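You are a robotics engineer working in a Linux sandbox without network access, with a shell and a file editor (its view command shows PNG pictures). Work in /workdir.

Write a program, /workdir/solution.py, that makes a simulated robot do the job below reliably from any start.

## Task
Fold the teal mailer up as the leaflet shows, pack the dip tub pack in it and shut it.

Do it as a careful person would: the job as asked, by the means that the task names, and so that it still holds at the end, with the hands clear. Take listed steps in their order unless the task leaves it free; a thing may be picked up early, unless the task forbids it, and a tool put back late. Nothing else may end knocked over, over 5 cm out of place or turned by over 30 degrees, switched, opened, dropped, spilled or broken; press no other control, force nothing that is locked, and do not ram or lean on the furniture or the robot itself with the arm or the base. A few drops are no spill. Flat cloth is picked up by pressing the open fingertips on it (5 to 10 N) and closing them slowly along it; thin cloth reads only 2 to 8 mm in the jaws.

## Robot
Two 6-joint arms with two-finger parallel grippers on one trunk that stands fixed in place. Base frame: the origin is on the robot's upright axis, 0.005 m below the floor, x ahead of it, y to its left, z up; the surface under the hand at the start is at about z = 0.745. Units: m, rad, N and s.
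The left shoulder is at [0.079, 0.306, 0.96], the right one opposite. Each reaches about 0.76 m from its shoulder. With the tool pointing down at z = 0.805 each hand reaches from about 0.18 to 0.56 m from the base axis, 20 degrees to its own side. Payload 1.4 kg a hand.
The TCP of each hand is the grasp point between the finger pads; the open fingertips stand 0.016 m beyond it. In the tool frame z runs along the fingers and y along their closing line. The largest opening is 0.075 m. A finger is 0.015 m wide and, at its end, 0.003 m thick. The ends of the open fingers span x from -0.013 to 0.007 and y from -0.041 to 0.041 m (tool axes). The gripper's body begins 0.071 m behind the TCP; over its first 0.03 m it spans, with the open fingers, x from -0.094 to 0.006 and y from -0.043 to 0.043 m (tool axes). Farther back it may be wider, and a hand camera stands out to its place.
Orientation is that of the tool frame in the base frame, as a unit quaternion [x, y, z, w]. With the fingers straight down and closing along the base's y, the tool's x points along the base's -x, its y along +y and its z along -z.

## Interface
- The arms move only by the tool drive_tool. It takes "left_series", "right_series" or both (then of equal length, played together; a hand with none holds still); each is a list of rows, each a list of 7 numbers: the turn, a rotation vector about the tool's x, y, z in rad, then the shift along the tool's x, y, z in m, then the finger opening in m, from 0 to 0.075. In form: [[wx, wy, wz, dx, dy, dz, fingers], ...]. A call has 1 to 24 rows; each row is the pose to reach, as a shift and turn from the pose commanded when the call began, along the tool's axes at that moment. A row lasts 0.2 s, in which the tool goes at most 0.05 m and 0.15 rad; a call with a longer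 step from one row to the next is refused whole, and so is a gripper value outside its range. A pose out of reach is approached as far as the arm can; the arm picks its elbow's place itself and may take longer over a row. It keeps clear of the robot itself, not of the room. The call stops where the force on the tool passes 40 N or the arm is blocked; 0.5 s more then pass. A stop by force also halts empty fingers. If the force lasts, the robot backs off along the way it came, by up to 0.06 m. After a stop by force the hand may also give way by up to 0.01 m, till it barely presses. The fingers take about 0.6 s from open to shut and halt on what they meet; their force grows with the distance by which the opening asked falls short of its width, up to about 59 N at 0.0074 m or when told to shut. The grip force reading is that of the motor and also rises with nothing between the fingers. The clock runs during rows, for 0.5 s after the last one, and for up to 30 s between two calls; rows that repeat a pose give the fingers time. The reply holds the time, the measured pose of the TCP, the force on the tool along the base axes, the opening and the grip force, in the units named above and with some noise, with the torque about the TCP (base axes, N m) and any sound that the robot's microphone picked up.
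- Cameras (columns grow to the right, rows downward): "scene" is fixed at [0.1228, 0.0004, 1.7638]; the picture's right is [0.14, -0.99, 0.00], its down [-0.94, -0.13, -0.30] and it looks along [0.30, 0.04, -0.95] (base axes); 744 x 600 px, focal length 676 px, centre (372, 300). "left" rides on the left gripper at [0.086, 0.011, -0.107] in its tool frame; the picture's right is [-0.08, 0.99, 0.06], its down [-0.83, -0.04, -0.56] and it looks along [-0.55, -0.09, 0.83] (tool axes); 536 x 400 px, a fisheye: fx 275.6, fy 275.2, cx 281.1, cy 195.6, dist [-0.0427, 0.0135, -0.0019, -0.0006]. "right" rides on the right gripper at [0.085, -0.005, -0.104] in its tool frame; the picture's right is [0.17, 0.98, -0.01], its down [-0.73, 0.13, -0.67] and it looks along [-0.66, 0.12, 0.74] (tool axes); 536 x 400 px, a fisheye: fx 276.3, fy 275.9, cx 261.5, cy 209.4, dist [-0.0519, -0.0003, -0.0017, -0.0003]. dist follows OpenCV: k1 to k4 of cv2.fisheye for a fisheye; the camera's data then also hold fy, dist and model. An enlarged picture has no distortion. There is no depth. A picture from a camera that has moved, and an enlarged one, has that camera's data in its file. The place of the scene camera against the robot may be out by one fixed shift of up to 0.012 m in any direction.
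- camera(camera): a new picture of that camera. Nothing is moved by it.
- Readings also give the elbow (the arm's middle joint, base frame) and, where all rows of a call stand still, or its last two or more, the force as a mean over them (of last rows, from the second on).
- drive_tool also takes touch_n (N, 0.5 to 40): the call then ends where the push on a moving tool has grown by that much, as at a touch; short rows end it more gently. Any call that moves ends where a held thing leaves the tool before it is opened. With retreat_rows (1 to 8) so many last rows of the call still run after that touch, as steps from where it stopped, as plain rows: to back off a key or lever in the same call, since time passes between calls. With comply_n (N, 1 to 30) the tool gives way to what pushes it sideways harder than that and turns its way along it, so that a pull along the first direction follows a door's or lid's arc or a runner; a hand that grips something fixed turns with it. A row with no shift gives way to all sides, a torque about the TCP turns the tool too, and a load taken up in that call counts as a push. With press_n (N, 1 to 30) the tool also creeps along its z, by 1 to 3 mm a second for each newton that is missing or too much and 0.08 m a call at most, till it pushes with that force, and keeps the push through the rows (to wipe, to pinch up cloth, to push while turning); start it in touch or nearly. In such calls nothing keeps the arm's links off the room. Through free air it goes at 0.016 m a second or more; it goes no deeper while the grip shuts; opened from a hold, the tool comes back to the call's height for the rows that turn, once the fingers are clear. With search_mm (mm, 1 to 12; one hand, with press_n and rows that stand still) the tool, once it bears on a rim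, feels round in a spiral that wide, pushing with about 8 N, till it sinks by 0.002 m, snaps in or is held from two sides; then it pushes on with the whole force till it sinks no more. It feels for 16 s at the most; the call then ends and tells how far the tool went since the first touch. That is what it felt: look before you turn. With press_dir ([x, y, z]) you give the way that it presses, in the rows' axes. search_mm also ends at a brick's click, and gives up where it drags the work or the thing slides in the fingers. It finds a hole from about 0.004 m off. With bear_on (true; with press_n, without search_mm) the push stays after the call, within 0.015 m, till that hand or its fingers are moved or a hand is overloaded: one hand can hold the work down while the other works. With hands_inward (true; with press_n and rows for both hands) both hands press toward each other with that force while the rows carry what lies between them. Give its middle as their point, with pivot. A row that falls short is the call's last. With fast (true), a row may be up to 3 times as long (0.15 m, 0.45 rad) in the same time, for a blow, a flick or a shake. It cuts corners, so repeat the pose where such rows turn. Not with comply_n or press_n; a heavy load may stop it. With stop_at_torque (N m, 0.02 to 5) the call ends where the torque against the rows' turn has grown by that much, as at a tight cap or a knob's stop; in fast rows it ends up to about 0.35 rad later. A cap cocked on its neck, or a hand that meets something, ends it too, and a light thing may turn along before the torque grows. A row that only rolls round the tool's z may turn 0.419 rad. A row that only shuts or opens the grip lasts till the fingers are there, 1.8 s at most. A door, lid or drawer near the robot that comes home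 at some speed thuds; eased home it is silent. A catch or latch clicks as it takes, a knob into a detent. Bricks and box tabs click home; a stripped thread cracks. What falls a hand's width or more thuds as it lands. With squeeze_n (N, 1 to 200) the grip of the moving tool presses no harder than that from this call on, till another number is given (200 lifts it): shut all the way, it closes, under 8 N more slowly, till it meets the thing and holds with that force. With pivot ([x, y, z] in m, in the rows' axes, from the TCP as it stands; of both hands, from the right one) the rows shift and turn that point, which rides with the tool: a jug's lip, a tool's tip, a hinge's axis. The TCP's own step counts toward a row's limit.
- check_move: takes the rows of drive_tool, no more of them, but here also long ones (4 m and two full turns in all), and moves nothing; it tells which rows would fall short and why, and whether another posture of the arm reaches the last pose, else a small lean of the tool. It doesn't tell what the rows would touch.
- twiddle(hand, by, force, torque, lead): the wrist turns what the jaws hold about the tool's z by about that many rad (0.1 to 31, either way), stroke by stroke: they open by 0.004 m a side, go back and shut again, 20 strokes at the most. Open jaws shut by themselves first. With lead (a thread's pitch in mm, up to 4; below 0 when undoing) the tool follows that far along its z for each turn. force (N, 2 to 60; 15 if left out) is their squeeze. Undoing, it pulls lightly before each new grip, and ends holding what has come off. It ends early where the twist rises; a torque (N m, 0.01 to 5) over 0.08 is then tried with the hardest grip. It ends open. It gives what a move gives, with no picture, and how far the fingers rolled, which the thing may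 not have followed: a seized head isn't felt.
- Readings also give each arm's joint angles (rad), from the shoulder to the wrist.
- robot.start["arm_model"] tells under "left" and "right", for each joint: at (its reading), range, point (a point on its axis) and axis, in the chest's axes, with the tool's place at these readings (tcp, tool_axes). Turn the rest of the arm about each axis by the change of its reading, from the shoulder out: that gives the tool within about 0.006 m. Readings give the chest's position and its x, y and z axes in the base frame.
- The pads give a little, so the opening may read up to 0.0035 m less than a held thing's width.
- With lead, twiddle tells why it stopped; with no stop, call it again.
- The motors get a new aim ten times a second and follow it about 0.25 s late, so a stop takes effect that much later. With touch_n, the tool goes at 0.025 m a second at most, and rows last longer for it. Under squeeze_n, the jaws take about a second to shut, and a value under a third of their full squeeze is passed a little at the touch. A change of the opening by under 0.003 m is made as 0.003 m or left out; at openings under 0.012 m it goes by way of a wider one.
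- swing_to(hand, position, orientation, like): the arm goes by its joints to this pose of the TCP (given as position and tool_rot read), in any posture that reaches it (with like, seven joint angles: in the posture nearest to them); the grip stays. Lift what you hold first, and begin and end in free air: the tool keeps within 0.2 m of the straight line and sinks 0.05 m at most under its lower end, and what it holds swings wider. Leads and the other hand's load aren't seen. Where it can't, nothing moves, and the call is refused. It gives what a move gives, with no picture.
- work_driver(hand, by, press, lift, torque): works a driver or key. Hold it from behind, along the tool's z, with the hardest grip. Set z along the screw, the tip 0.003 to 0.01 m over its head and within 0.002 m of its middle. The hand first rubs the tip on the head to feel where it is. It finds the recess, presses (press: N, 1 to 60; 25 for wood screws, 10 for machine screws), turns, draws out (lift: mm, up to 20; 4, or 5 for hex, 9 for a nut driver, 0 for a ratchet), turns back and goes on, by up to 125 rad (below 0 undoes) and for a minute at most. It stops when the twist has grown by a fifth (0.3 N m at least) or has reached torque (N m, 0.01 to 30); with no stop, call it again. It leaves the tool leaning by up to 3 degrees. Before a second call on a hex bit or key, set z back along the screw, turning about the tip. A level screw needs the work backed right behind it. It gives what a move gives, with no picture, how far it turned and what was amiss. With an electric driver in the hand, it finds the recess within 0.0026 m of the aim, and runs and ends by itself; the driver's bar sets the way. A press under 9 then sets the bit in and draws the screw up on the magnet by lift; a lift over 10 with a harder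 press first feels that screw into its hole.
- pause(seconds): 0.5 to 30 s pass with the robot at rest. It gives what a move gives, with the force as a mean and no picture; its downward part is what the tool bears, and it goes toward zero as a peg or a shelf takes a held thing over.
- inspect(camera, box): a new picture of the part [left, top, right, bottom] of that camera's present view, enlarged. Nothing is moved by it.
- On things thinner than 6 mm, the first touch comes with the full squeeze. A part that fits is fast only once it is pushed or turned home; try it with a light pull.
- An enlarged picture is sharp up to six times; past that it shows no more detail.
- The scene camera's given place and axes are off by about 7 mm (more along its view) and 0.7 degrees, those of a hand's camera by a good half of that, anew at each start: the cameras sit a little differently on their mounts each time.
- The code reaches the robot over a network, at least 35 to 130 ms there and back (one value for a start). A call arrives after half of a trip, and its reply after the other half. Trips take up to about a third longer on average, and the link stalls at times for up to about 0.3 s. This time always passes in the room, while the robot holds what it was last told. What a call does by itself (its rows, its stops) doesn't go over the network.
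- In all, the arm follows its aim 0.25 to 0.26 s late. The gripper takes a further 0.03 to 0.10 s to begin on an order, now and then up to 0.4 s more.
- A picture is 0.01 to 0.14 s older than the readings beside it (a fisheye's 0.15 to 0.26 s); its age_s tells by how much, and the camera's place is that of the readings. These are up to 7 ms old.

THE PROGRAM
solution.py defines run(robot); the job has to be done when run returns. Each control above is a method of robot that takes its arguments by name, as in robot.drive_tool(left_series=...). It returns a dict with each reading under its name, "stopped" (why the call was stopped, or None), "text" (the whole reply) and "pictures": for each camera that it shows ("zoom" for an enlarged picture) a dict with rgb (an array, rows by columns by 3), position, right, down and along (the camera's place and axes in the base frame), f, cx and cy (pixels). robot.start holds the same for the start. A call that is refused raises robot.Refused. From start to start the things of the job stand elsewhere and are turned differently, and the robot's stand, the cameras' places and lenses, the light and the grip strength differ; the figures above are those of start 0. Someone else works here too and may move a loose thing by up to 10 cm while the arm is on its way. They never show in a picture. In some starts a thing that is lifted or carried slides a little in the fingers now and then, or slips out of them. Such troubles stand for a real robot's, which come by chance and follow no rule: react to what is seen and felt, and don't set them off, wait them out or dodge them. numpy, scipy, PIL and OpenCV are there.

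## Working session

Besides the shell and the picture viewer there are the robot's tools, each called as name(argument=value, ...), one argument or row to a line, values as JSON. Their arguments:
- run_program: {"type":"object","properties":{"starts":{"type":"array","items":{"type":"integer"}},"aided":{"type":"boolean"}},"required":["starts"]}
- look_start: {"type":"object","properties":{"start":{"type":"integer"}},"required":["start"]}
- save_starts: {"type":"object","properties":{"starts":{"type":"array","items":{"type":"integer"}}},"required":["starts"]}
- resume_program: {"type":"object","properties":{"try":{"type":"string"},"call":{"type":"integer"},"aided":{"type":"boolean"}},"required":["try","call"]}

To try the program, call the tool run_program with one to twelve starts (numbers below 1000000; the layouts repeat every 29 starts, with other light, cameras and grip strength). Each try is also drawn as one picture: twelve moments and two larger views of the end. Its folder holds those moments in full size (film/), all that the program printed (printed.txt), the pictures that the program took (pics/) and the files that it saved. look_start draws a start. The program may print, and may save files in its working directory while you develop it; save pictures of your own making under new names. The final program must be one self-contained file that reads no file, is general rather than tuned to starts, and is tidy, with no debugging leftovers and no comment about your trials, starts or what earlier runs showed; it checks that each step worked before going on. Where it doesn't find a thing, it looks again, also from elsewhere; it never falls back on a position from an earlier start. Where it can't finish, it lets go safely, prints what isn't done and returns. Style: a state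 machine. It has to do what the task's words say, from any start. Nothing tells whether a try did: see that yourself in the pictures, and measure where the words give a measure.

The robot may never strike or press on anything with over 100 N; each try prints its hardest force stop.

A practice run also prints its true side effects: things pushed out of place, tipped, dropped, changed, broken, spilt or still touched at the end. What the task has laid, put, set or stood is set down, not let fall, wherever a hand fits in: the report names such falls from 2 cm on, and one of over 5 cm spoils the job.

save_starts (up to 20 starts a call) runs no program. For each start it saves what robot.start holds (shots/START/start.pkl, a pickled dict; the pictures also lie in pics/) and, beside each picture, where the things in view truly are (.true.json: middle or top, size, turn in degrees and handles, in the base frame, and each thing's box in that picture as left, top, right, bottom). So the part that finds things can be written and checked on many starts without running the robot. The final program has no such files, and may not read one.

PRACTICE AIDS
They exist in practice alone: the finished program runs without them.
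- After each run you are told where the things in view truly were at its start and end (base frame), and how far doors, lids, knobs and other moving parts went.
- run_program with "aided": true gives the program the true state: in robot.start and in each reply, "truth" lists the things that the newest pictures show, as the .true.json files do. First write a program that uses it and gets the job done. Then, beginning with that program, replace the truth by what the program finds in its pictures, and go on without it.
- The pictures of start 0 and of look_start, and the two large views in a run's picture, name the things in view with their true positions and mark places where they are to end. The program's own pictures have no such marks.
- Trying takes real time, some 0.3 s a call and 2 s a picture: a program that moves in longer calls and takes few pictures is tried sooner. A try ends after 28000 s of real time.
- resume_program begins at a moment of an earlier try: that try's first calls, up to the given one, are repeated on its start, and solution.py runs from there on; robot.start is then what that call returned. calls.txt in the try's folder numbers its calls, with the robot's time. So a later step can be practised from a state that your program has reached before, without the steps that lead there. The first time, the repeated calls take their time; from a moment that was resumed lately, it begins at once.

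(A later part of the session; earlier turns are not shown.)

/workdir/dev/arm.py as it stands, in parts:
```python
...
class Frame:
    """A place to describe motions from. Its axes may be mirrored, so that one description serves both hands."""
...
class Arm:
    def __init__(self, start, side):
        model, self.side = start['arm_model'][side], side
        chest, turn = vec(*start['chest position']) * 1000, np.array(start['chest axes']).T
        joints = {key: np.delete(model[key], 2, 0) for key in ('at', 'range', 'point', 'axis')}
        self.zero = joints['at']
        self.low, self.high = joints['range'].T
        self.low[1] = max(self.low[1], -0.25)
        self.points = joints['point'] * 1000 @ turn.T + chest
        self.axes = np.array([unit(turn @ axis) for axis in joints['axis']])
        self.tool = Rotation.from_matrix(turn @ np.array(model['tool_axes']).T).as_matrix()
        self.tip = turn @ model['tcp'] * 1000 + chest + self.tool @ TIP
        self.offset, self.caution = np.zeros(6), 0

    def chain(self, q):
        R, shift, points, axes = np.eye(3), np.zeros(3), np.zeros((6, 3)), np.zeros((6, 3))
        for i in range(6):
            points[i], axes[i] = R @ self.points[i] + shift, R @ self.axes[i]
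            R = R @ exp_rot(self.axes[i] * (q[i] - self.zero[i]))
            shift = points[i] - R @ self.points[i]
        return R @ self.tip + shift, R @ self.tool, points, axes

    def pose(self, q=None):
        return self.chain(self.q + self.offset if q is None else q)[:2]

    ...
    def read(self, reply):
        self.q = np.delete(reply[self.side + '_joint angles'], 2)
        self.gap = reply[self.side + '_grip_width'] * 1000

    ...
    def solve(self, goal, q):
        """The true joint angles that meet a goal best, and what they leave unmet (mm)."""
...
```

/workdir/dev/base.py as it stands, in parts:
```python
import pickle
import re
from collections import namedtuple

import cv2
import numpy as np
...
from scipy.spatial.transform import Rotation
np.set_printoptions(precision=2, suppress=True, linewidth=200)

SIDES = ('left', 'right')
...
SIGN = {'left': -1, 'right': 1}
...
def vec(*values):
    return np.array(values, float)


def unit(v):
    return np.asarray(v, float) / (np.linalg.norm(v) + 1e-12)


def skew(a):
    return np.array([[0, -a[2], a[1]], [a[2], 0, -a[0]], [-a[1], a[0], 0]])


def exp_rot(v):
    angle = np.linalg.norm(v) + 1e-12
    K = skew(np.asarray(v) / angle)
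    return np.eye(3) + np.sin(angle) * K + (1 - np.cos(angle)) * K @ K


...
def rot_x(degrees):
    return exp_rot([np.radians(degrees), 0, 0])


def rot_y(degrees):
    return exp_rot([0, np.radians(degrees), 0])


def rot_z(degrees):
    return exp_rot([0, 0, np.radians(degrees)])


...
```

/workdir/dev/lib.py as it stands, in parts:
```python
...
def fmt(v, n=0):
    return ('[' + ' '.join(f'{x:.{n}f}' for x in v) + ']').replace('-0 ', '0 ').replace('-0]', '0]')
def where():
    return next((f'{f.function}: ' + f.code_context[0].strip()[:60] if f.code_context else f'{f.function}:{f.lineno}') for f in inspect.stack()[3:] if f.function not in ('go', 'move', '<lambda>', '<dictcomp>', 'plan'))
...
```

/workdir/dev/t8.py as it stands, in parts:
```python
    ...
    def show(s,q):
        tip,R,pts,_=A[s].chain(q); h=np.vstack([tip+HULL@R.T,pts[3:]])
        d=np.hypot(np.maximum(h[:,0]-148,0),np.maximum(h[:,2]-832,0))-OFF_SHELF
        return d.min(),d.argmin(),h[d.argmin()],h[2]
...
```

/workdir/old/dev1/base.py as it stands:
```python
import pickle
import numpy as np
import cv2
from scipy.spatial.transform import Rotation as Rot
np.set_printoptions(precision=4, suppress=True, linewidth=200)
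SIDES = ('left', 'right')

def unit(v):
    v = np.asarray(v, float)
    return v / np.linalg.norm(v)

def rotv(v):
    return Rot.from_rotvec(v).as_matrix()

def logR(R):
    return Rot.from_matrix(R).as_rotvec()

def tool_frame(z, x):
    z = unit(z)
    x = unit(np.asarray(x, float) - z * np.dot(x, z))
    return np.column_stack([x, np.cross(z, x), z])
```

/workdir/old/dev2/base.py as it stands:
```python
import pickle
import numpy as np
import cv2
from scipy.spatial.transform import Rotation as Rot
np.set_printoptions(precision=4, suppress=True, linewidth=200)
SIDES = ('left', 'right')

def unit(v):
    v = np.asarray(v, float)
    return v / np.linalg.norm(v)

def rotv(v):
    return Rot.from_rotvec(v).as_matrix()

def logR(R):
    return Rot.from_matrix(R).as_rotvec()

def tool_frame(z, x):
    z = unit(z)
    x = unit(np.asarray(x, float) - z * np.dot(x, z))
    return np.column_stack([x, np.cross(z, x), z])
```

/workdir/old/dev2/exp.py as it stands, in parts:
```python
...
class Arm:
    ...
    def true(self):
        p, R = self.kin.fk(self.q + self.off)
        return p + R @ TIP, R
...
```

```bash
cd /workdir && df -h . | tail -1 && mkdir -p src && cp dev/base.py src/a_base.py && cp dev/arm.py src/b_arm.py && cat > src/c_model.py <<'E'


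RIM = 6.6
PARTS = ('front ear', 'back ear', 'outer', 'rim', 'inner', 'wing')
PANELS = ['floor', 'front', 'back', 'lid', 'flap'] + [f'{side} {part}' for side in SIDES for part in PARTS]
PARENT = [0, 0, 0, 2, 3, 1, 2, 0, 7, 8, 3, 1, 2, 0, 13, 14, 3]
USUAL_SIZE = vec(99, 54, 59)


def mirrored(outline, factors):
    return np.roll(np.array(outline, float)[::-1], 2, 0) * factors


def outlines(a, w, H):
    """The panels of a flat blank (x to the right, y to the lid) whose floor measures 2a by 2w and whose walls
    are H high. Each outline runs anticlockwise and begins with the panel's hinge."""
    top, far = w + H, 3 * w + H - 3
    wall, lid, flap = a - 3, a - 10.7, a - 15.7
    ear, wing, radius = w - 4.5, H - 9.7, 0.42 * (H - 6)
    rim, inner, end = a + H, a + H + RIM, a + 2 * H + RIM - 1.2
    arc = [vec(np.cos(t), np.sin(t)) for t in np.linspace(0, np.pi, 9)]
    corner = vec(flap - radius, far + H - 6 - radius) + radius * np.array(arc[:5])
    notch = vec(0, -top) + 11 * np.array(arc[::-2])
    back_ear = [(wall, top - 1.5), (wall, w + 3), (wall + ear - 4, w + 3), (wall + ear, w + 7),
                (wall + ear, w + 0.705 * H), (wall + ear / 2, top - 3.5)]
    taper = vec((0.45, 0.11), (0.7, 0.23), (1, 0.445)) * (wing, far - top) + (lid, top)
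    middle = [[(-a, -w), (a, -w), (a, w), (-a, w)],
              [(wall, -w), (-wall, -w), (-wall, -top), *notch, (wall, -top)],
              [(-wall, w), (wall, w), (wall, top), (-wall, top)],
              [(-lid, top), (lid, top), (lid, far), (-lid, far)],
              [(-flap, far), (flap, far), *corner, *corner[::-1] * (-1, 1)]]
    right = [mirrored(back_ear, (1, -1)), back_ear,
             [(a, w + 1.3), (a, -w - 1.3), (rim, -w - 1.3), (rim, w + 1.3)],
             [(rim, w - 2.7), (rim, 2.7 - w), (inner, 3 - w), (inner, w - 3)],
             [(inner, w - 3), (inner, 3 - w), (end, 5.8 - w), (end, w - 5.8)],
             [(lid, far - 7), (lid, top + 2.5), (lid + 0.15 * wing, top + 3.5), *taper, (lid + wing, far - 24.5)]]
    return [np.array(outline, float) for outline in middle + [mirrored(part, (-1, 1)) for part in right] + right]


@lru_cache(4)
def stencils(*size):
    """One image a panel, a pixel a millimetre, with the floor's middle at (300, 300)."""
    images = np.zeros((len(PANELS), 650, 650), np.uint8)
    for image, outline in zip(images, outlines(*size)):
        cv2.fillPoly(image, [np.int32(np.round(outline + 300))], 1)
    return images > 0


def edge_samples():
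    """Points along the panels' edges: the panel, the mix of corners, the way outward and whether it is a fold."""
    shapes, samples = outlines(*USUAL_SIZE), []
    corners = np.split(np.eye(sum(map(len, shapes))), np.cumsum([len(shape) for shape in shapes]))
    for panel, shape in enumerate(shapes):
        children = [np.float32(child) for child, parent in zip(shapes[1:], PARENT[1:]) if parent == panel]
        for i in range(len(shape)):
            along = shape[i] - shape[i - 1]
            outward, count = unit([along[1], -along[0], 0]), max(1, round(np.linalg.norm(along) / 6))
            for t in (np.arange(count) + 0.5) / count:
                beyond = shape[i] - t * along + outward[:2] / 2
                if all(cv2.pointPolygonTest(child, tuple(beyond), False) < 0 for child in children):
                    samples.append((panel, (1 - t) * corners[panel][i] + t * corners[panel][i - 1], outward, i == 1))
    return [np.array(column) for column in zip(*samples)]


EDGE_PANEL, EDGE_MIX, EDGE_OUTWARD, EDGE_IS_FOLD = edge_samples()


class Mailer:
    """The mailer's shape. Its values are the size (3), the table's height, the place of the back wall's
    hinge (x, y, yaw), its lift off the table (z, pitch, roll) and the angles of the hinges."""

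    def __init__(self, values):
        self.size, table, (x, y, yaw, lift, pitch, roll) = values[:3], values[3], values[4:10]
        self.outlines = outlines(*self.size)
        R = rot_z(yaw) @ rot_y(-roll) @ rot_x(-pitch)
        axes, origins = [R], [vec(x, y, table + 1.5 + lift) - R[:, 1] * self.size[1]]
        for outline, parent, angle in zip(self.outlines[1:], PARENT[1:], values[10:]):
            hinge, along = np.r_[outline[0], 0], unit(np.r_[outline[1] - outline[0], 0])
            axes.append(axes[parent] @ exp_rot(along * np.radians(angle)))
            origins.append(origins[parent] + (axes[parent] - axes[-1]) @ hinge)
        self.axes, self.origins = np.array(axes), np.array(origins)
        self.corners = [origin + outline @ R[:, :2].T for origin, outline, R in zip(origins, self.outlines, axes)]
        self.points = EDGE_MIX @ np.vstack(self.corners)

    def frame(self, side='right', panel='floor'):
        """The frame in which that panel lies as in the flat blank, with x toward that side."""
        i = PANELS.index(panel)
        return Frame(self.origins[i], self.axes[i] * (SIGN[side], 1, 1))

    def depths(self, eye, points):
        """How far behind each point the line of sight first meets a panel."""
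        rays = (points - eye) @ self.axes
        eyes = (eye - self.origins)[:, None] @ self.axes
        reach = -eyes[..., 2] / (rays[..., 2] + 1e-9)
        hit = np.clip(eyes[..., :2] + reach[..., None] * rays[..., :2] + 300.5, 0, 649).astype(int)
        meets = stencils(*self.size.round())[np.arange(len(PANELS))[:, None], hit[..., 1], hit[..., 0]] & (reach > 0)
        return (np.where(meets, reach, np.inf).min(0) - 1) * np.linalg.norm(points - eye, axis=1)

    def edges(self, eye, focal):
        """Where teal ends as seen from the eye: the points, the way out of the teal, and which of them show."""
        axes, distance = self.axes[EDGE_PANEL], np.linalg.norm(eye - self.points, axis=1)
        sight = (eye - self.points) / distance[:, None]
        outward = np.einsum('ijk,ik->ij', axes, EDGE_OUTWARD)
        face = axes[..., 2] * np.sign(dots(axes[..., 2], sight) + 1e-9)[:, None]
        cut = dots(outward, sight) * ~EDGE_IS_FOLD
        across = np.cross(np.cross(face, outward), sight)
        length = np.linalg.norm(across, axis=1) + 1e-9
        across *= (np.sign(dots(across, outward - np.sign(cut)[:, None] * face)) / length)[:, None]
        points = self.points + 1.5 * np.where(EDGE_IS_FOLD[:, None], across, face)
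        outer = self.depths(eye, points + (3 + 3 * np.maximum(cut, 0))[:, None] * across)
        inner = self.depths(eye, points - 2 * across)
        bare = np.isinf(outer) | ((outer > -6) & (cut > 0.3) & (3 * cut * focal / distance > 2))
        return points, across, bare & np.isfinite(inner) & (self.depths(eye, points) > -4) & (length > 0.3)
E
cat > src/d_see.py <<'E'


FINGERTIP = vec(5.2, 39, -0.8)
SHAPE = 9 + len(PANELS)
PLAY = vec(2.5, 1.5, 2, 4, 3.5, 4) / 1000
ON_TABLE = (0.2, 0.2, 0.2)
SPREADS = {'size': (6, 5, 5), 'table': (10,), 'place': (20, 20, 3), 'lift': ON_TABLE,
           **{hinge: (0.3,) for hinge in PANELS[1:]},
           'scene': (9, 9, 11, 0.008, 0.008, 0.008),
           **{side: (0.4, 0.4, 0.4, 0.005, 0.005, 0.005) for side in SIDES},
           **{side + ' joints': (0.02, 0.02, 0.025, 0.03, 0.03, 0.03) for side in SIDES},
           **{side + ' play': PLAY for side in SIDES}}
INDEX = dict(zip(SPREADS, np.split(np.arange(sum(map(len, SPREADS.values()))),
                                   np.cumsum([len(spread) for spread in SPREADS.values()]))))
FINGER_BALLS = vec((0, 2, -6, 7), (-6, 3, -18, 12), (-15, 4, -34, 19), (-22, 8, -62, 28), (-65, 6, -68, 26))
HAND_BALLS = vec((-44, 0, -108, 60), (-44, 0, -165, 42), (88, 0, -124, 21), (58, 0, -135, 13), (30, 0, -145, 13))


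class View:
    """A picture, with the camera that took it and the arms as they stood."""

    def __init__(self, name, picture, arms, white):
        self.name, self.rgb, self.arms = name, picture['rgb'], arms
        self.postures = {side: (arm.q, arm.gap) for side, arm in arms.items()}
        self.focal = vec(picture['f'], picture.get('fy', picture['f']))
        self.centre = vec(picture['cx'], picture['cy']) - 0.5
        self.fisheye = np.r_[1, picture['dist']][::-1] if picture.get('model') == 'fisheye' else None
        eye = vec(*picture['position']) * 1000
        axes = Rotation.from_matrix(np.column_stack([picture[k] for k in ('right', 'down', 'along')])).as_matrix()
        self.carrier = Frame(*arms[name].pose(arms[name].q)) if name in arms else Frame(eye, np.eye(3))
        self.mount = Frame(self.carrier.local(eye), self.carrier.axes.T @ axes)
        red, green, blue = cv2.split(cv2.GaussianBlur(np.float32(self.rgb / white), (0, 0), 0.7))
        self.teal = (green + blue - 2 * red) / (green + blue + 24) - 0.25
        self.red = red > 2 * green + 12

    def camera(self, values):
        """Where the camera truly is."""
        carrier, error = self.carrier, values[INDEX[self.name]]
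        if self.name in self.arms:
            offset = values[INDEX[self.name + ' joints']] + values[INDEX[self.name + ' play']]
            carrier = Frame(*self.arms[self.name].pose(self.postures[self.name][0] + offset))
        R = carrier.axes @ exp_rot(error[3:])
        return Frame(carrier.origin + R @ (self.mount.origin + error[:3]), R @ self.mount.axes)

    def bulge(self, angle):
        return np.polyval(self.fisheye, np.minimum(angle, 1.4) ** 2)

    def pixels(self, points):
        """The pixels of points given in the camera's own axes."""
        if self.fisheye is None:
            return points[..., :2] / np.maximum(points[..., 2:], 1e-3) * self.focal + self.centre
        r = np.hypot(points[..., 0], points[..., 1]) + 1e-12
        angle = np.arctan2(r, points[..., 2])
        return points[..., :2] * (angle * self.bulge(angle) / r)[..., None] * self.focal + self.centre

    def on_level(self, camera, pixels, z):
        """The points at height z that the pixels show."""
        flat = (pixels - self.centre) / self.focal
        r = np.linalg.norm(flat, axis=1) + 1e-12
        angle = np.arctan(r)
        for _ in range(0 if self.fisheye is None else 12):
            angle = r / self.bulge(angle)
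        rays = np.c_[flat * (np.sin(angle) / r)[:, None], np.cos(angle)] @ camera.axes.T
        return camera.origin + rays * ((z - camera.origin[2]) / np.minimum(rays[:, 2], -0.01))[:, None]

    def sample(self, image, pixels):
        return cv2.remap(image, np.float32(pixels), None, cv2.INTER_LINEAR, borderMode=cv2.BORDER_REPLICATE)

    def balls(self, values):
        """Balls (x, y, z, radius) that cover both arms."""
        balls = []
        for side, (q, gap) in self.postures.items():
            tip, R, joints, _ = self.arms[side].chain(q + values[INDEX[side + ' joints']])
            finger = FINGER_BALLS + (0, gap / 2, 0, 0)
            hand = np.vstack([finger, finger * (1, -1, 1, 1), HAND_BALLS[:2 if side == self.name else None]])
            links = np.vstack([np.linspace(joints[i], joints[i + 1], count) for i, count in enumerate((2, 7, 7, 2, 2))])
            balls += [np.c_[tip + hand[:, :3] @ R.T, hand[:, 3]], np.c_[links, np.full(len(links), 48)]]
        return np.vstack(balls)

    def sees(self, values, points):
        """Which points lie in the picture and are hidden neither by the arms nor by the robot's shelf."""
        camera, balls = self.camera(values), self.balls(values)
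        local = camera.local(points)
        pixels, distance = self.pixels(local), np.linalg.norm(local, axis=1)
        centres = camera.local(balls[:, :3])
        along = local @ centres.T / distance[:, None]
        hidden = (dots(centres, centres) - along ** 2 < balls[:, 3] ** 2) & (along > 0) & (along < distance[:, None])
        rise = (880 - points[:, 2]) / max(camera.origin[2] - self.arms['left'].table, 1)
        shelf = (self.name == 'scene') & (points[:, 0] + rise * (camera.origin[0] - points[:, 0]) < 165)
        framed = np.all((pixels > 4) & (pixels < vec(*self.rgb.shape[1::-1]) - 5), 1) & (local[:, 2] > 0.6 * distance)
        return framed & ~hidden.any(1) & ~shelf

    def edges(self, values, mailer):
        """The numbers, points and ways outward of the mailer's edge samples that this picture should show."""
        points, across, shown = mailer.edges(self.camera(values).origin, self.focal[0])
        numbers = np.flatnonzero(shown)[self.sees(values, points[shown])]
        return numbers, points[numbers], across[numbers]

    def misses(self, camera, points, across, reach):
        """How far outward of each point the nearest end of teal lies; infinite where there is none in reach."""
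        if not len(points):
            return np.zeros(0)
        pixels = self.pixels(camera.local(points))
        way = self.pixels(camera.local(points + across)) - pixels
        steps = np.linspace(-1, 1, 61) * np.reshape(reach, (-1, 1))
        teal = self.sample(self.teal, pixels[:, None] + steps[..., None] * way[:, None])
        before, after = teal[:, :-1], teal[:, 1:]
        ends = steps[:, :-1] + np.diff(steps) * before / np.maximum(before - after, 1e-6)
        ends = np.where((before > 0) & (after <= 0), ends, np.inf)
        return ends[np.arange(len(ends)), np.abs(ends).argmin(1)]

    def fingertip(self, image, tip):
        """The pixel at which the dark finger ends that should end at tip (tool axes)."""
        pixel, root = self.pixels(self.mount.local(vec(tip, tip + (-4, 2 * np.sign(tip[1]), -12))))
        along = unit(pixel - root)
        s, t = np.mgrid[-45:30:0.25, -40:40:0.25]
        grid = pixel + s[..., None] * along + t[..., None] * (-along[1], along[0])
        patch = self.sample(image, grid)
        dark = np.percentile(patch[:40], 10)
        level = dark + 0.35 * (np.percentile(patch[-100:], 20) - dark)
        for _ in range(2):
            labels = cv2.connectedComponents(np.uint8(patch < level))[1]
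            finger = labels == np.bincount(labels[:40].ravel(), minlength=2)[1:].argmax() + 1
            end = finger & (s > s[finger].max() - 2.5)
            beside = (np.hypot(s - s[end].mean(), t - t[end].mean()) < 6) & ~finger
            level = dark + 0.45 * (np.median(patch[beside]) - dark)
        return grid[end].mean(0)


def white_of(rgb):
    """The colour cast of a picture of the mostly grey room."""
    pixels = rgb[::4, ::4].reshape(-1, 3).astype(float)
    pixels = pixels[(pixels.min(1) > 40) & (pixels.min(1) > 0.55 * pixels.max(1))]
    return np.median(pixels / pixels.mean(1, keepdims=True), 0)


def mount_shift(views):
    """How far a hand's camera sits from its given place, from where its pictures show the open fingertips."""
    view, tips = views[0], FINGERTIP * vec((1, 1, 1), (1, -1, 1))
    image = cv2.GaussianBlur(np.float32(np.percentile([v.rgb[..., 1] for v in views], 75, axis=0)), (0, 0), 0.6)
    found = np.array([view.fingertip(image, tip) for tip in tips])
    return least_squares(lambda shift: (view.pixels(view.mount.local(tips - shift)) - found).ravel(), np.zeros(3)).x


class Belief:
    """A Gaussian estimate of the mailer's shape and of how far the cameras and the joints' readings are off."""

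    def __init__(self):
        self.cov = np.diag(np.concatenate(list(SPREADS.values())) ** 2)
        self.values = np.zeros(len(self.cov))
        self.values[:4] = *USUAL_SIZE, 741

    def __getitem__(self, name):
        return self.values[INDEX[name]].squeeze()[()]

    def expect(self, name, value, spread):
        i = INDEX[name]
        self.values[i], self.cov[i], self.cov[:, i] = value, 0, 0
        self.loosen(name, spread)

    def loosen(self, name, spread):
        self.cov[INDEX[name], INDEX[name]] += np.square(spread)

    def slopes(self, view, values, moves, points, across):
        """How each value moves edge points outward in a picture; moves tells that for the mailer's own."""
        camera, slopes = view.camera(values), np.zeros((len(points), len(values)))
        slopes[:, :SHAPE] = np.einsum('kij,ij->ik', moves, across)
        levers = np.cross(points - camera.origin, across)
        for i in np.concatenate([INDEX.get(view.name + part, []) for part in ('', ' joints', ' play')]).astype(int):
            moved = view.camera(values + 1e-4 * np.eye(len(values))[i])
            turn = (moved.axes @ camera.axes.T)[(2, 0, 1), (1, 2, 0)]
            slopes[:, i] = -(across @ (moved.origin - camera.origin) + levers @ turn) / 1e-4
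        return slopes

    def fit(self, views):
        """The values and covariance that lay the mailer's edges on those of the pictures."""
        values, known = self.values, np.linalg.inv(self.cov)
        for doubt in (2.5, 2.5, 2, 1.5, 1, 0.7, 0.45, 0.3, 0.15, 0.07, 0, 0):
            mailer = Mailer(values)
            moves = np.array([Mailer(values[:SHAPE] + 0.01 * row).points - mailer.points for row in np.eye(SHAPE)]) * 100
            weight, pull = known, known @ (self.values - values)
            for view in views:
                camera, (numbers, points, across) = view.camera(values), view.edges(values, mailer)
                slopes = self.slopes(view, values, moves[:, numbers], points, across)
                pixel = np.linalg.norm(points - camera.origin, axis=1) / view.focal[0]
                reach = 2.5 + pixel + doubt * np.sqrt(dots(slopes @ self.cov, slopes))
                misses = np.minimum(view.misses(camera, points, across, reach), reach)
                trust = slopes.T * ((1 - (misses / reach) ** 2) / (0.3 * reach + pixel)) ** 2
                weight, pull = weight + trust @ slopes, pull + trust @ misses
            values = values + np.linalg.solve(weight, pull)
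        return values, np.linalg.inv(weight)

    def agreement(self, views, values):
        """For each panel, how many of its edge samples the pictures should show and how many they do."""
        mailer, counts = Mailer(values), np.zeros((2, len(PANELS)))
        for view in views:
            numbers, points, across = view.edges(values, mailer)
            found = np.isfinite(view.misses(view.camera(values), points, across, 2))
            counts += [np.bincount(EDGE_PANEL[chosen], minlength=len(PANELS)) for chosen in (numbers, numbers[found])]
        return counts

    def search(self, view):
        """Find the mailer anywhere on the table in a picture from above."""
        cell, camera, level = 4, view.camera(self.values), self['table']
        grid = np.mgrid[0:1000:cell, -600:700:cell].transpose(1, 2, 0)
        points = np.c_[grid.reshape(-1, 2), np.full(grid.size // 2, level)]
        teal = self.sample(view.teal, view.pixels(camera.local(points)).reshape(grid.shape)) if False else \
            view.sample(view.teal, view.pixels(camera.local(points)).reshape(grid.shape))
        votes = np.float32(np.where(teal > 0, 1, -1) * view.sees(self.values, points).reshape(teal.shape))
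        for turns in (np.arange(-180, 180, 4), np.arange(-6, 7)):
            tries = []
            for turn in turns:
                values = self.values.copy()
                values[INDEX['place'][2]] += turn
                shadow = np.zeros((151, 151), np.float32)
                for corners in Mailer(values).corners:
                    cast = corners + (corners - camera.origin) * (corners[:, 2:] - level) / (camera.origin - corners)[:, 2:]
                    cv2.fillPoly(shadow, [np.int32((cast[:, :2] - self['place'][:2])[:, ::-1] / cell + 75.5)], 1)
                scores = cv2.filter2D(votes, -1, shadow, borderType=cv2.BORDER_CONSTANT)
                tries.append((scores.max(), *points[scores.argmax(), :2], values[INDEX['place'][2]]))
            self.expect('place', max(tries)[1:], (15, 15, 3))
E
python3 - <<'E'
s=open('/workdir/src/a_base.py').read()
s=s.replace("from collections import namedtuple\n","from collections import namedtuple\nfrom functools import lru_cache\n").replace("import pickle\n","").replace("np.set_printoptions(precision=2, suppress=True, linewidth=200)\n","")
s=s.replace("def skew(a):","def dots(a, b):\n    return np.sum(a * b, axis=-1)\n\n\ndef skew(a):")
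open('/workdir/src/a_base.py','w').write(s)
s=open('/workdir/src/d_see.py').read()
s=s.replace("""self.sample(view.teal, view.pixels(camera.local(points)).reshape(grid.shape)) if False else \\
            view""","view")
open('/workdir/src/d_see.py','w').write(s)
E
mkdir -p t && cat > t/load.py <<'E'
import glob,pickle,json,time,sys
for f in sorted(glob.glob('/workdir/src/[a-y]_*.py')): exec(compile(open(f).read(),f,'exec'))
np.set_printoptions(precision=1, suppress=True, linewidth=200)
def fmt(v, n=0):
    return ('[' + ' '.join(f'{x:.{n}f}' for x in v) + ']').replace('-0 ', '0 ').replace('-0]', '0]')
def overlay(view,values,scale=1):
    im=cv2.resize(view.rgb,None,fx=scale,fy=scale); im=np.uint8(255*(im/255)**.7)
    n,p,a=view.edges(values,Mailer(values)); c=view.camera(values); m=view.misses(c,p,a,2)
    for uv,x in zip(view.pixels(c.local(p)),m):
        cv2.circle(im,tuple(np.int32(((uv+.5)*scale-.5)*8).tolist()),10,(255,255,0) if np.isfinite(x) else (255,0,255),-1,cv2.LINE_AA,3)
    return im
def sheet(ims,cols,path='/workdir/view/a.jpg',h=400,w=536):
    T=[]
    for im in ims:
        s=min(h/im.shape[0],w/im.shape[1]); r=cv2.resize(im,(int(im.shape[1]*s),int(im.shape[0]*s)),interpolation=cv2.INTER_AREA); t=np.zeros((h,w,3),np.uint8); t[:r.shape[0],:r.shape[1]]=r; T.append(t)
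    while len(T)%cols: T.append(T[0]*0)
    cv2.imwrite(path,np.vstack([np.hstack(T[i:i+cols]) for i in range(0,len(T),cols)])[...,::-1])
E
cat > t/t1.py <<'E'
exec(open('/workdir/t/load.py').read())
ims=[]
for n in map(int,sys.argv[1:]):
    s=pickle.load(open(f'shots/{n}/start.pkl','rb')); T={}
    for g in glob.glob(f'shots/{n}/pics/*.true.json'): T.update({t['name']:t for t in json.load(open(g))['things']})
    arms={k:Arm(s,k) for k in SIDES}
    for a in arms.values(): a.read(s); a.table=741
    V={k:View(k,p,arms,white_of(p['rgb'])) for k,p in s['pictures'].items()}
    b=Belief(); b.values[4:7]=400,100,-90; t0=time.time(); b.search(V['scene']); t1=time.time()
    b.values,b.cov=b.fit([V['scene']]); t2=time.time(); m=T['teal mailer']
    e=lambda: fmt(Mailer(b.values).origins[0]-np.array(m['centre'])*1000)+f" {b['place'][2]-m['yaw']:.0f} "+fmt(b['size'][:2]*2-np.array(m['size'][:2])*1000,1)
    out=f"{n} {e()} {fmt(b.agreement([V['scene']],b.values).sum(1))}"
    for k in SIDES:
        b.loosen(k,(3,3,3,0,0,0)); b.values,b.cov=b.fit([V[k]]); out+=f" {k[0]}{fmt(b.agreement([V[k]],b.values).sum(1))}"
    print(out,e(),f'{t1-t0:.1f} {t2-t1:.1f}')
    ims+=[overlay(V[k],b.values) for k in ('scene',*SIDES)]
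sheet(ims[:9],3)
E
python3 t/t1.py $(seq 0 28)
```

```text
/dev/vda        252G  2.1G   80G   3% /
0 [0 1 -2] -0 [0.4 0.1] [270 269] l[254 252] r[132 121] [0 0 -1] -0 [-1.2 -0.8] 0.8 0.3
1 [-7 -14 4] -1 [-0.8 -0.2] [248 241] l[225 221] r[107 103] [1 -4 5] -1 [-2.3 -1.1] 0.6 0.4
2 [5 4 4] 0 [-1.1 -0.3] [241 235] l[177 173] r[128 114] [0 3 2] 0 [-2.1 -0.9] 0.8 0.3
3 [0 -8 6] 0 [-2.6 -1.7] [253 250] l[173 169] r[209 191] [2 -3 6] 0 [-3.6 -2.2] 0.6 0.4
4 [4 10 8] 0 [-1.9 -1.0] [142 132] l[214 212] r[161 158] [4 1 3] 1 [-1.5 -0.7] 0.8 0.3
5 [9 2 -8] -1 [-1.6 -0.2] [229 226] l[205 204] r[101 94] [10 3 -3] -0 [-1.4 -0.8] 0.6 0.3
6 [-10 1 -3] 0 [1.7 1.4] [191 191] l[242 216] r[147 145] [7 2 1] 1 [0.8 0.7] 0.7 0.3
7 [-10 7 1] -1 [-2.1 -1.4] [232 232] l[151 148] r[119 117] [-3 5 -5] -1 [-1.8 -1.1] 0.6 0.3
8 [11 13 -11] -1 [1.4 0.1] [280 280] l[176 175] r[128 126] [9 -2 -3] -0 [-0.5 -0.6] 0.8 0.3
9 [-5 21 0] -1 [-1.2 -0.0] [198 194] l[122 118] r[176 171] [-6 3 -5] -1 [0.5 0.9] 0.6 0.3
10 [-8 -5 9] -0 [-0.9 -0.0] [158 158] l[215 213] r[250 246] [7 0 5] -0 [-1.3 0.0] 0.9 0.3
11 [1 6 12] 1 [-2.5 -1.2] [138 134] l[187 187] r[120 116] [-1 2 -1] 1 [-1.4 -1.0] 0.7 0.3
12 [11 -24 -3] 0 [0.2 0.8] [276 268] l[202 201] r[127 114] [8 -7 0] 0 [0.9 0.7] 0.7 0.3
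13 [5 -5 2] 0 [-0.5 -0.3] [213 208] l[247 246] r[39 36] [-1 -4 -1] 0 [-1.6 -0.8] 0.7 0.3
14 [-6 -3 0] -0 [-1.8 -0.9] [231 225] l[196 194] r[157 150] [0 -1 2] -1 [-2.4 -1.5] 0.7 0.3
15 [-3 -7 -1] -0 [-1.6 -0.9] [241 229] l[237 236] r[108 100] [8 -3 6] -0 [-2.4 -1.6] 0.6 0.3
16 [-10 4 11] 1 [-2.5 -1.4] [144 124] l[235 231] r[236 231] [0 -2 9] 1 [-2.5 -2.3] 0.6 0.3
17 [0 -7 1] -0 [-1.9 -0.7] [258 258] l[216 213] r[89 86] [-3 0 -4] -0 [-2.7 -0.9] 0.6 0.3
18 [-4 -2 -2] -1 [1.9 0.6] [195 191] l[177 176] r[248 243] [5 3 1] -1 [1.5 0.5] 0.6 0.3
19 [4 -3 -4] 0 [1.0 1.2] [226 226] l[151 148] r[94 93] [0 -2 -4] 1 [-1.2 0.4] 0.5 0.3
20 [-16 11 2] 0 [-0.9 -1.5] [224 223] l[159 151] r[182 176] [-16 0 1] 0 [-1.8 -1.6] 0.6 0.3
21 [-6 -6 1] 0 [-2.7 -1.2] [258 255] l[190 188] r[79 75] [-10 0 -2] 1 [-2.7 -1.0] 0.5 0.3
22 [-3 -13 0] -0 [-3.2 -1.5] [209 202] l[237 230] r[237 214] [-4 -5 3] -1 [-4.0 -2.0] 0.6 0.3
23 [3 0 3] -0 [1.7 1.7] [163 156] l[252 252] r[249 245] [4 1 3] -1 [-0.1 0.3] 0.6 0.3
24 [19 -6 4] 0 [-1.9 -0.3] [267 265] l[200 194] r[219 211] [3 -1 -1] 0 [-2.2 -0.6] 0.6 0.3
25 [10 26 5] 1 [0.8 0.4] [258 258] l[249 247] r[106 105] [4 9 0] 0 [-0.1 0.1] 0.6 0.3
26 [7 0 -5] 1 [-1.5 -1.1] [260 259] l[239 234] r[115 111] [-5 2 2] 1 [-3.2 -2.2] 0.6 0.3
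27 [16 -19 -2] -0 [3.4 0.7] [260 260] l[212 210] r[82 68] [8 -6 2] -0 [0.6 -0.4] 0.6 0.3
28 [11 10 0] -0 [1.5 -0.2] [229 229] l[227 209] r[178 173] [5 4 -3] -0 [0.8 -0.4] 0.6 0.3
```

```bash
cd /workdir
cat > t/t2.py <<'E'
exec(open('/workdir/t/load.py').read())
for n in (1,24,11):
    D=pickle.load(open(f'runs/027_start{n}/log.pkl','rb')); s=D['start']; m=[t for t in s['truth'] if t['name']=='teal mailer'][0]
    arms={k:Arm(s,k) for k in SIDES}
    for a in arms.values(): a.read(s); a.table=741
    W={k:white_of(p['rgb']) for k,p in s['pictures'].items()}
    S=View('scene',s['pictures']['scene'],arms,W['scene']); V={k:[] for k in SIDES}
    for e in D['log']:
        for a in arms.values(): a.read(e['r'])
        V[e['side']].append(View(e['side'],e['pic'],arms,W[e['side']]))
    for sel in (slice(0,None,4),slice(1,None,4),slice(2,None,4),slice(0,None,2),slice(None)):
        b=Belief(); b.values[4:7]=400,100,-90; b.search(S); b.values,b.cov=b.fit([S])
        for k in SIDES: b.values[INDEX[k][:3]]=mount_shift(V[k][sel])
        ag=[]
        for vs in zip(V['left'][sel],V['right'][sel]):
            for k in SIDES: b.expect(k+' play',0,PLAY)
            b.values,b.cov=b.fit(vs); c=b.agreement(vs,b.values).sum(1); ag.append(c[1]/c[0])
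        print(n,fmt(Mailer(b.values).origins[0]-np.array(m['centre'])*1000,1),f"{b['place'][2]-m['yaw']:.1f}",fmt(b['size']*[2,2,1],1),*[fmt(b[k+' joints']*1000)+fmt(b[k][:3],1) for k in SIDES],f'{min(ag):.2f}')
    print(m['size'],fmt(np.sqrt(np.diag(b.cov))[:7],1))
E
python3 t/t2.py
```

```text
1 [2.2 -1.2 -2.2] -0.3 [191.7 102.3 53.9] [-12 7 -2 -3 -21 23][-0.0 5.0 2.0] [6 0 11 -24 17 -34][-0.1 2.2 -0.9] 0.94
1 [0.7 -1.7 -0.3] -0.5 [192.0 102.2 53.8] [-11 4 -9 17 -15 11][0.3 4.4 2.5] [7 -7 15 -18 25 -27][0.4 2.6 -0.2] 0.97
1 [0.7 -2.5 -2.7] -0.1 [191.7 102.0 53.7] [-10 5 3 -11 -18 23][0.2 4.3 2.0] [2 3 9 -18 12 -45][0.4 3.0 -0.7] 0.78
1 [1.8 -1.7 -3.1] 0.0 [191.7 102.2 53.8] [-13 8 0 -8 -22 26][-0.1 5.0 2.1] [4 7 6 -20 14 -43][-0.1 2.3 -0.8] 0.78
1 [0.9 -1.1 -3.6] 0.1 [191.6 102.1 53.7] [-13 12 -1 -4 -21 26][-0.1 4.9 1.9] [5 11 4 -20 15 -39][0.0 2.3 -0.8] 0.78
[0.192, 0.102, 0.003] [0.2 0.1 0.1 1.2 1.0 0.9 0.2]
24 [-3.7 -0.5 -0.3] 0.6 [204.9 114.6 57.7] [-3 3 1 21 9 23][3.4 -1.1 -0.9] [4 10 -7 17 13 -50][1.9 -4.1 3.1] 0.93
24 [-3.2 -2.0 -2.1] 0.4 [206.1 115.2 58.1] [-5 9 0 15 7 29][3.6 -1.4 -1.3] [4 7 -4 15 13 -49][2.4 -3.6 2.7] 0.94
24 [-5.0 -0.4 -2.0] 0.5 [205.6 114.5 57.7] [-4 8 3 12 5 26][3.3 -2.3 -1.6] [7 5 6 5 19 -44][2.1 -3.4 2.6] 0.95
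24 [-5.1 -0.1 -1.9] 0.6 [205.2 114.6 57.7] [-3 5 4 18 6 27][3.2 -1.1 -1.1] [5 10 -4 15 12 -45][1.9 -4.0 2.9] 0.93
24 [-6.1 -0.6 -2.7] 0.5 [205.6 114.8 57.9] [-1 6 6 16 7 29][3.0 -1.3 -1.3] [6 8 1 14 9 -44][1.9 -3.8 2.8] 0.92
[0.207, 0.115, 0.003] [0.2 0.1 0.1 1.4 1.0 1.2 0.1]
11 [-10.0 1.3 -0.4] 0.6 [201.9 110.4 64.5] [-8 -5 11 28 -3 18][2.7 -2.2 -3.8] [22 4 -3 44 61 41][6.2 -1.8 -5.3] 0.96
11 [-10.7 1.3 -2.2] 0.6 [202.4 110.3 64.6] [-9 -5 18 22 3 20][2.5 -2.7 -3.3] [24 8 2 30 57 38][6.0 -2.2 -5.6] 0.93
11 [-8.7 -0.5 -0.0] 0.6 [201.2 109.7 64.0] [-10 -1 12 19 -5 16][2.4 -2.0 -3.6] [19 4 -7 46 61 35][5.2 -2.1 -4.1] 0.97
11 [-11.2 0.4 -1.4] 0.6 [201.9 110.3 64.4] [-8 -4 19 18 -5 19][2.8 -2.2 -4.0] [23 3 1 41 63 41][6.0 -1.7 -5.2] 0.94
11 [-12.3 0.1 -2.3] 0.5 [202.1 110.4 64.5] [-6 -1 20 18 -4 18][2.7 -2.0 -4.1] [23 4 4 38 63 42][6.1 -1.9 -5.3] 0.89
[0.202, 0.11, 0.003] [0.2 0.1 0.1 1.1 1.0 0.8 0.1]
```

```bash
cd /workdir && cat > t/t3.py <<'E'
exec(open('/workdir/t/load.py').read())
import copy
LONG=dict(zip(PANELS[1:],['front wall','back wall','lid','tuck flap']+[f'{s} {p}' for s in SIDES for p in ('front ear','back ear','outer wall','wall top','inner wall','lid wing')]))
D=pickle.load(open(f'runs/027_start1/log.pkl','rb')); s=D['start']
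arms={k:Arm(s,k) for k in SIDES}
for a in arms.values(): a.read(s); a.table=736
W={k:white_of(p['rgb']) for k,p in s['pictures'].items()}
S=View('scene',s['pictures']['scene'],arms,W['scene']); V={k:[] for k in SIDES}
for e in D['log']:
    for a in arms.values(): a.read(e['r'])
    V[e['side']].append(View(e['side'],e['pic'],arms,W[e['side']]))
b0=b=Belief(); b.values[4:7]=400,100,-90; b.search(S); b.values,b.cov=b.fit([S])
for k in SIDES: b.values[INDEX[k][:3]]=mount_shift(V[k])
for vs in zip(V['left'][::2],V['right'][::2]):
    for k in SIDES: b.expect(k+' play',0,PLAY)
    b.values,b.cov=b.fit(vs)
ims=[]; rng=np.random.default_rng(0)
for run,idx in (('041',[0]),('041',[2]),('042',[1]),('045',[0]),('046',[1]),('057',[0]),('065',[2]),('069',[2]),('075',[0]),('076',[1]),('079',[0]),('079',[3])):
    L=pickle.load(open(f'runs/{run}_start1/log.pkl','rb')); e=L[idx[0]]; T=e['truth']; b=copy.deepcopy(b0)
    for k in SIDES: arms[k].q,_,arms[k].gap=e['q'][k]; b.expect(k+' play',0,PLAY)
    v=View(e['cam'],e['pic'],arms,W[e['cam']]); m=T['teal mailer']
    true={h:T[l]['now'] for h,l in LONG.items() if l in T}
    for h in LONG: b.expect(h,true.get(h,0)+rng.normal()*3*(abs(true.get(h,0))>5),5 if abs(true.get(h,0))>5 else 1)
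    tilt=m['tilt']; yaw=m['yaw'] if tilt<30 else -112
    p=np.array(m['centre'])*1000+rot_z(yaw)@rot_x(-tilt)@[0,51,0]
    b.expect('place',[p[0]+5,p[1]-5,yaw+2],(6,6,3)); b.expect('lift',[(p[2]-737)*(tilt>3),tilt,0],(6,5,5) if tilt>3 else ON_TABLE)
    b.values,b.cov=b.fit([v]); sd=np.sqrt(np.diag(b.cov))
    print(run,e['cam'],fmt(Mailer(b.values).origins[0]-np.array(m['centre'])*1000,1),f"{b['place'][2]-yaw:.1f}",fmt(b['lift']),fmt(b.agreement([v],b.values).sum(1)),' '.join(f"{h}:{true[h]:.0f}{b[h]-true[h]:+.0f}~{sd[INDEX[h][0]]:.0f}" for h in true if abs(true[h])>5 and sd[INDEX[h][0]]<3.5))
    ims.append(overlay(v,b.values))
sheet(ims,3)
E
python3 t/t3.py
```

```text
041 scene [1.7 -3.0 -5.3] 13.2 [160 55 8] [233 228] 
041 scene [2.4 -1.9 -3.2] -0.1 [0 96 0] [111 111] back:96-0~2
042 scene [1.8 -2.0 -3.2] 0.4 [0 0 0] [142 135] front:88-0~1 back:60-0~1 right front ear:90+1~1 right back ear:71+1~1
045 scene [2.2 -1.2 -3.2] -0.7 [0 0 0] [45 45] front:90-0~1 right front ear:39-0~2
046 right [5.0 -1.5 -3.3] 0.2 [0 0 0] [134 129] front:89-1~1 back:74-0~1 right outer:90-7~1
057 left [2.4 -2.4 -3.4] 1.1 [0 0 0] [130 120] front:88-1~1 back:88+0~1
065 left [2.9 -3.4 -2.6] 0.2 [0 0 0] [169 166] front:82-1~1 back:84-0~1 left outer:22-3~2 right outer:90+0~2
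069 scene [3.1 -3.2 -3.2] 0.0 [0 0 0] [103 96] back:89+1~1 left outer:90-1~1
075 right [2.3 -4.2 -3.4] -0.3 [0 0 0] [117 103] front:91-3~3 back:91+0~1 right outer:90+4~3 right wing:158+2~1
076 right [-2.4 -2.7 -3.5] 0.7 [0 0 0] [170 147] front:91-0~1 back:91+3~3 flap:80-4~2 left outer:90+1~1 left wing:96+3~1 right outer:90+1~1
079 right [2.9 -1.9 -3.4] 0.2 [0 0 0] [96 95] front:91-0~1 back:91+0~1 lid:69+2~2 flap:110+2~3 left outer:90-2~3 right outer:90+1~2 right wing:92+3~3
079 scene [3.2 2.5 -3.2] 0.4 [0 0 0] [149 140] back:91+3~1 flap:88+0~2 left front ear:90-3~3 left back ear:89-5~3 left outer:90+5~1 right outer:90-5~2
```

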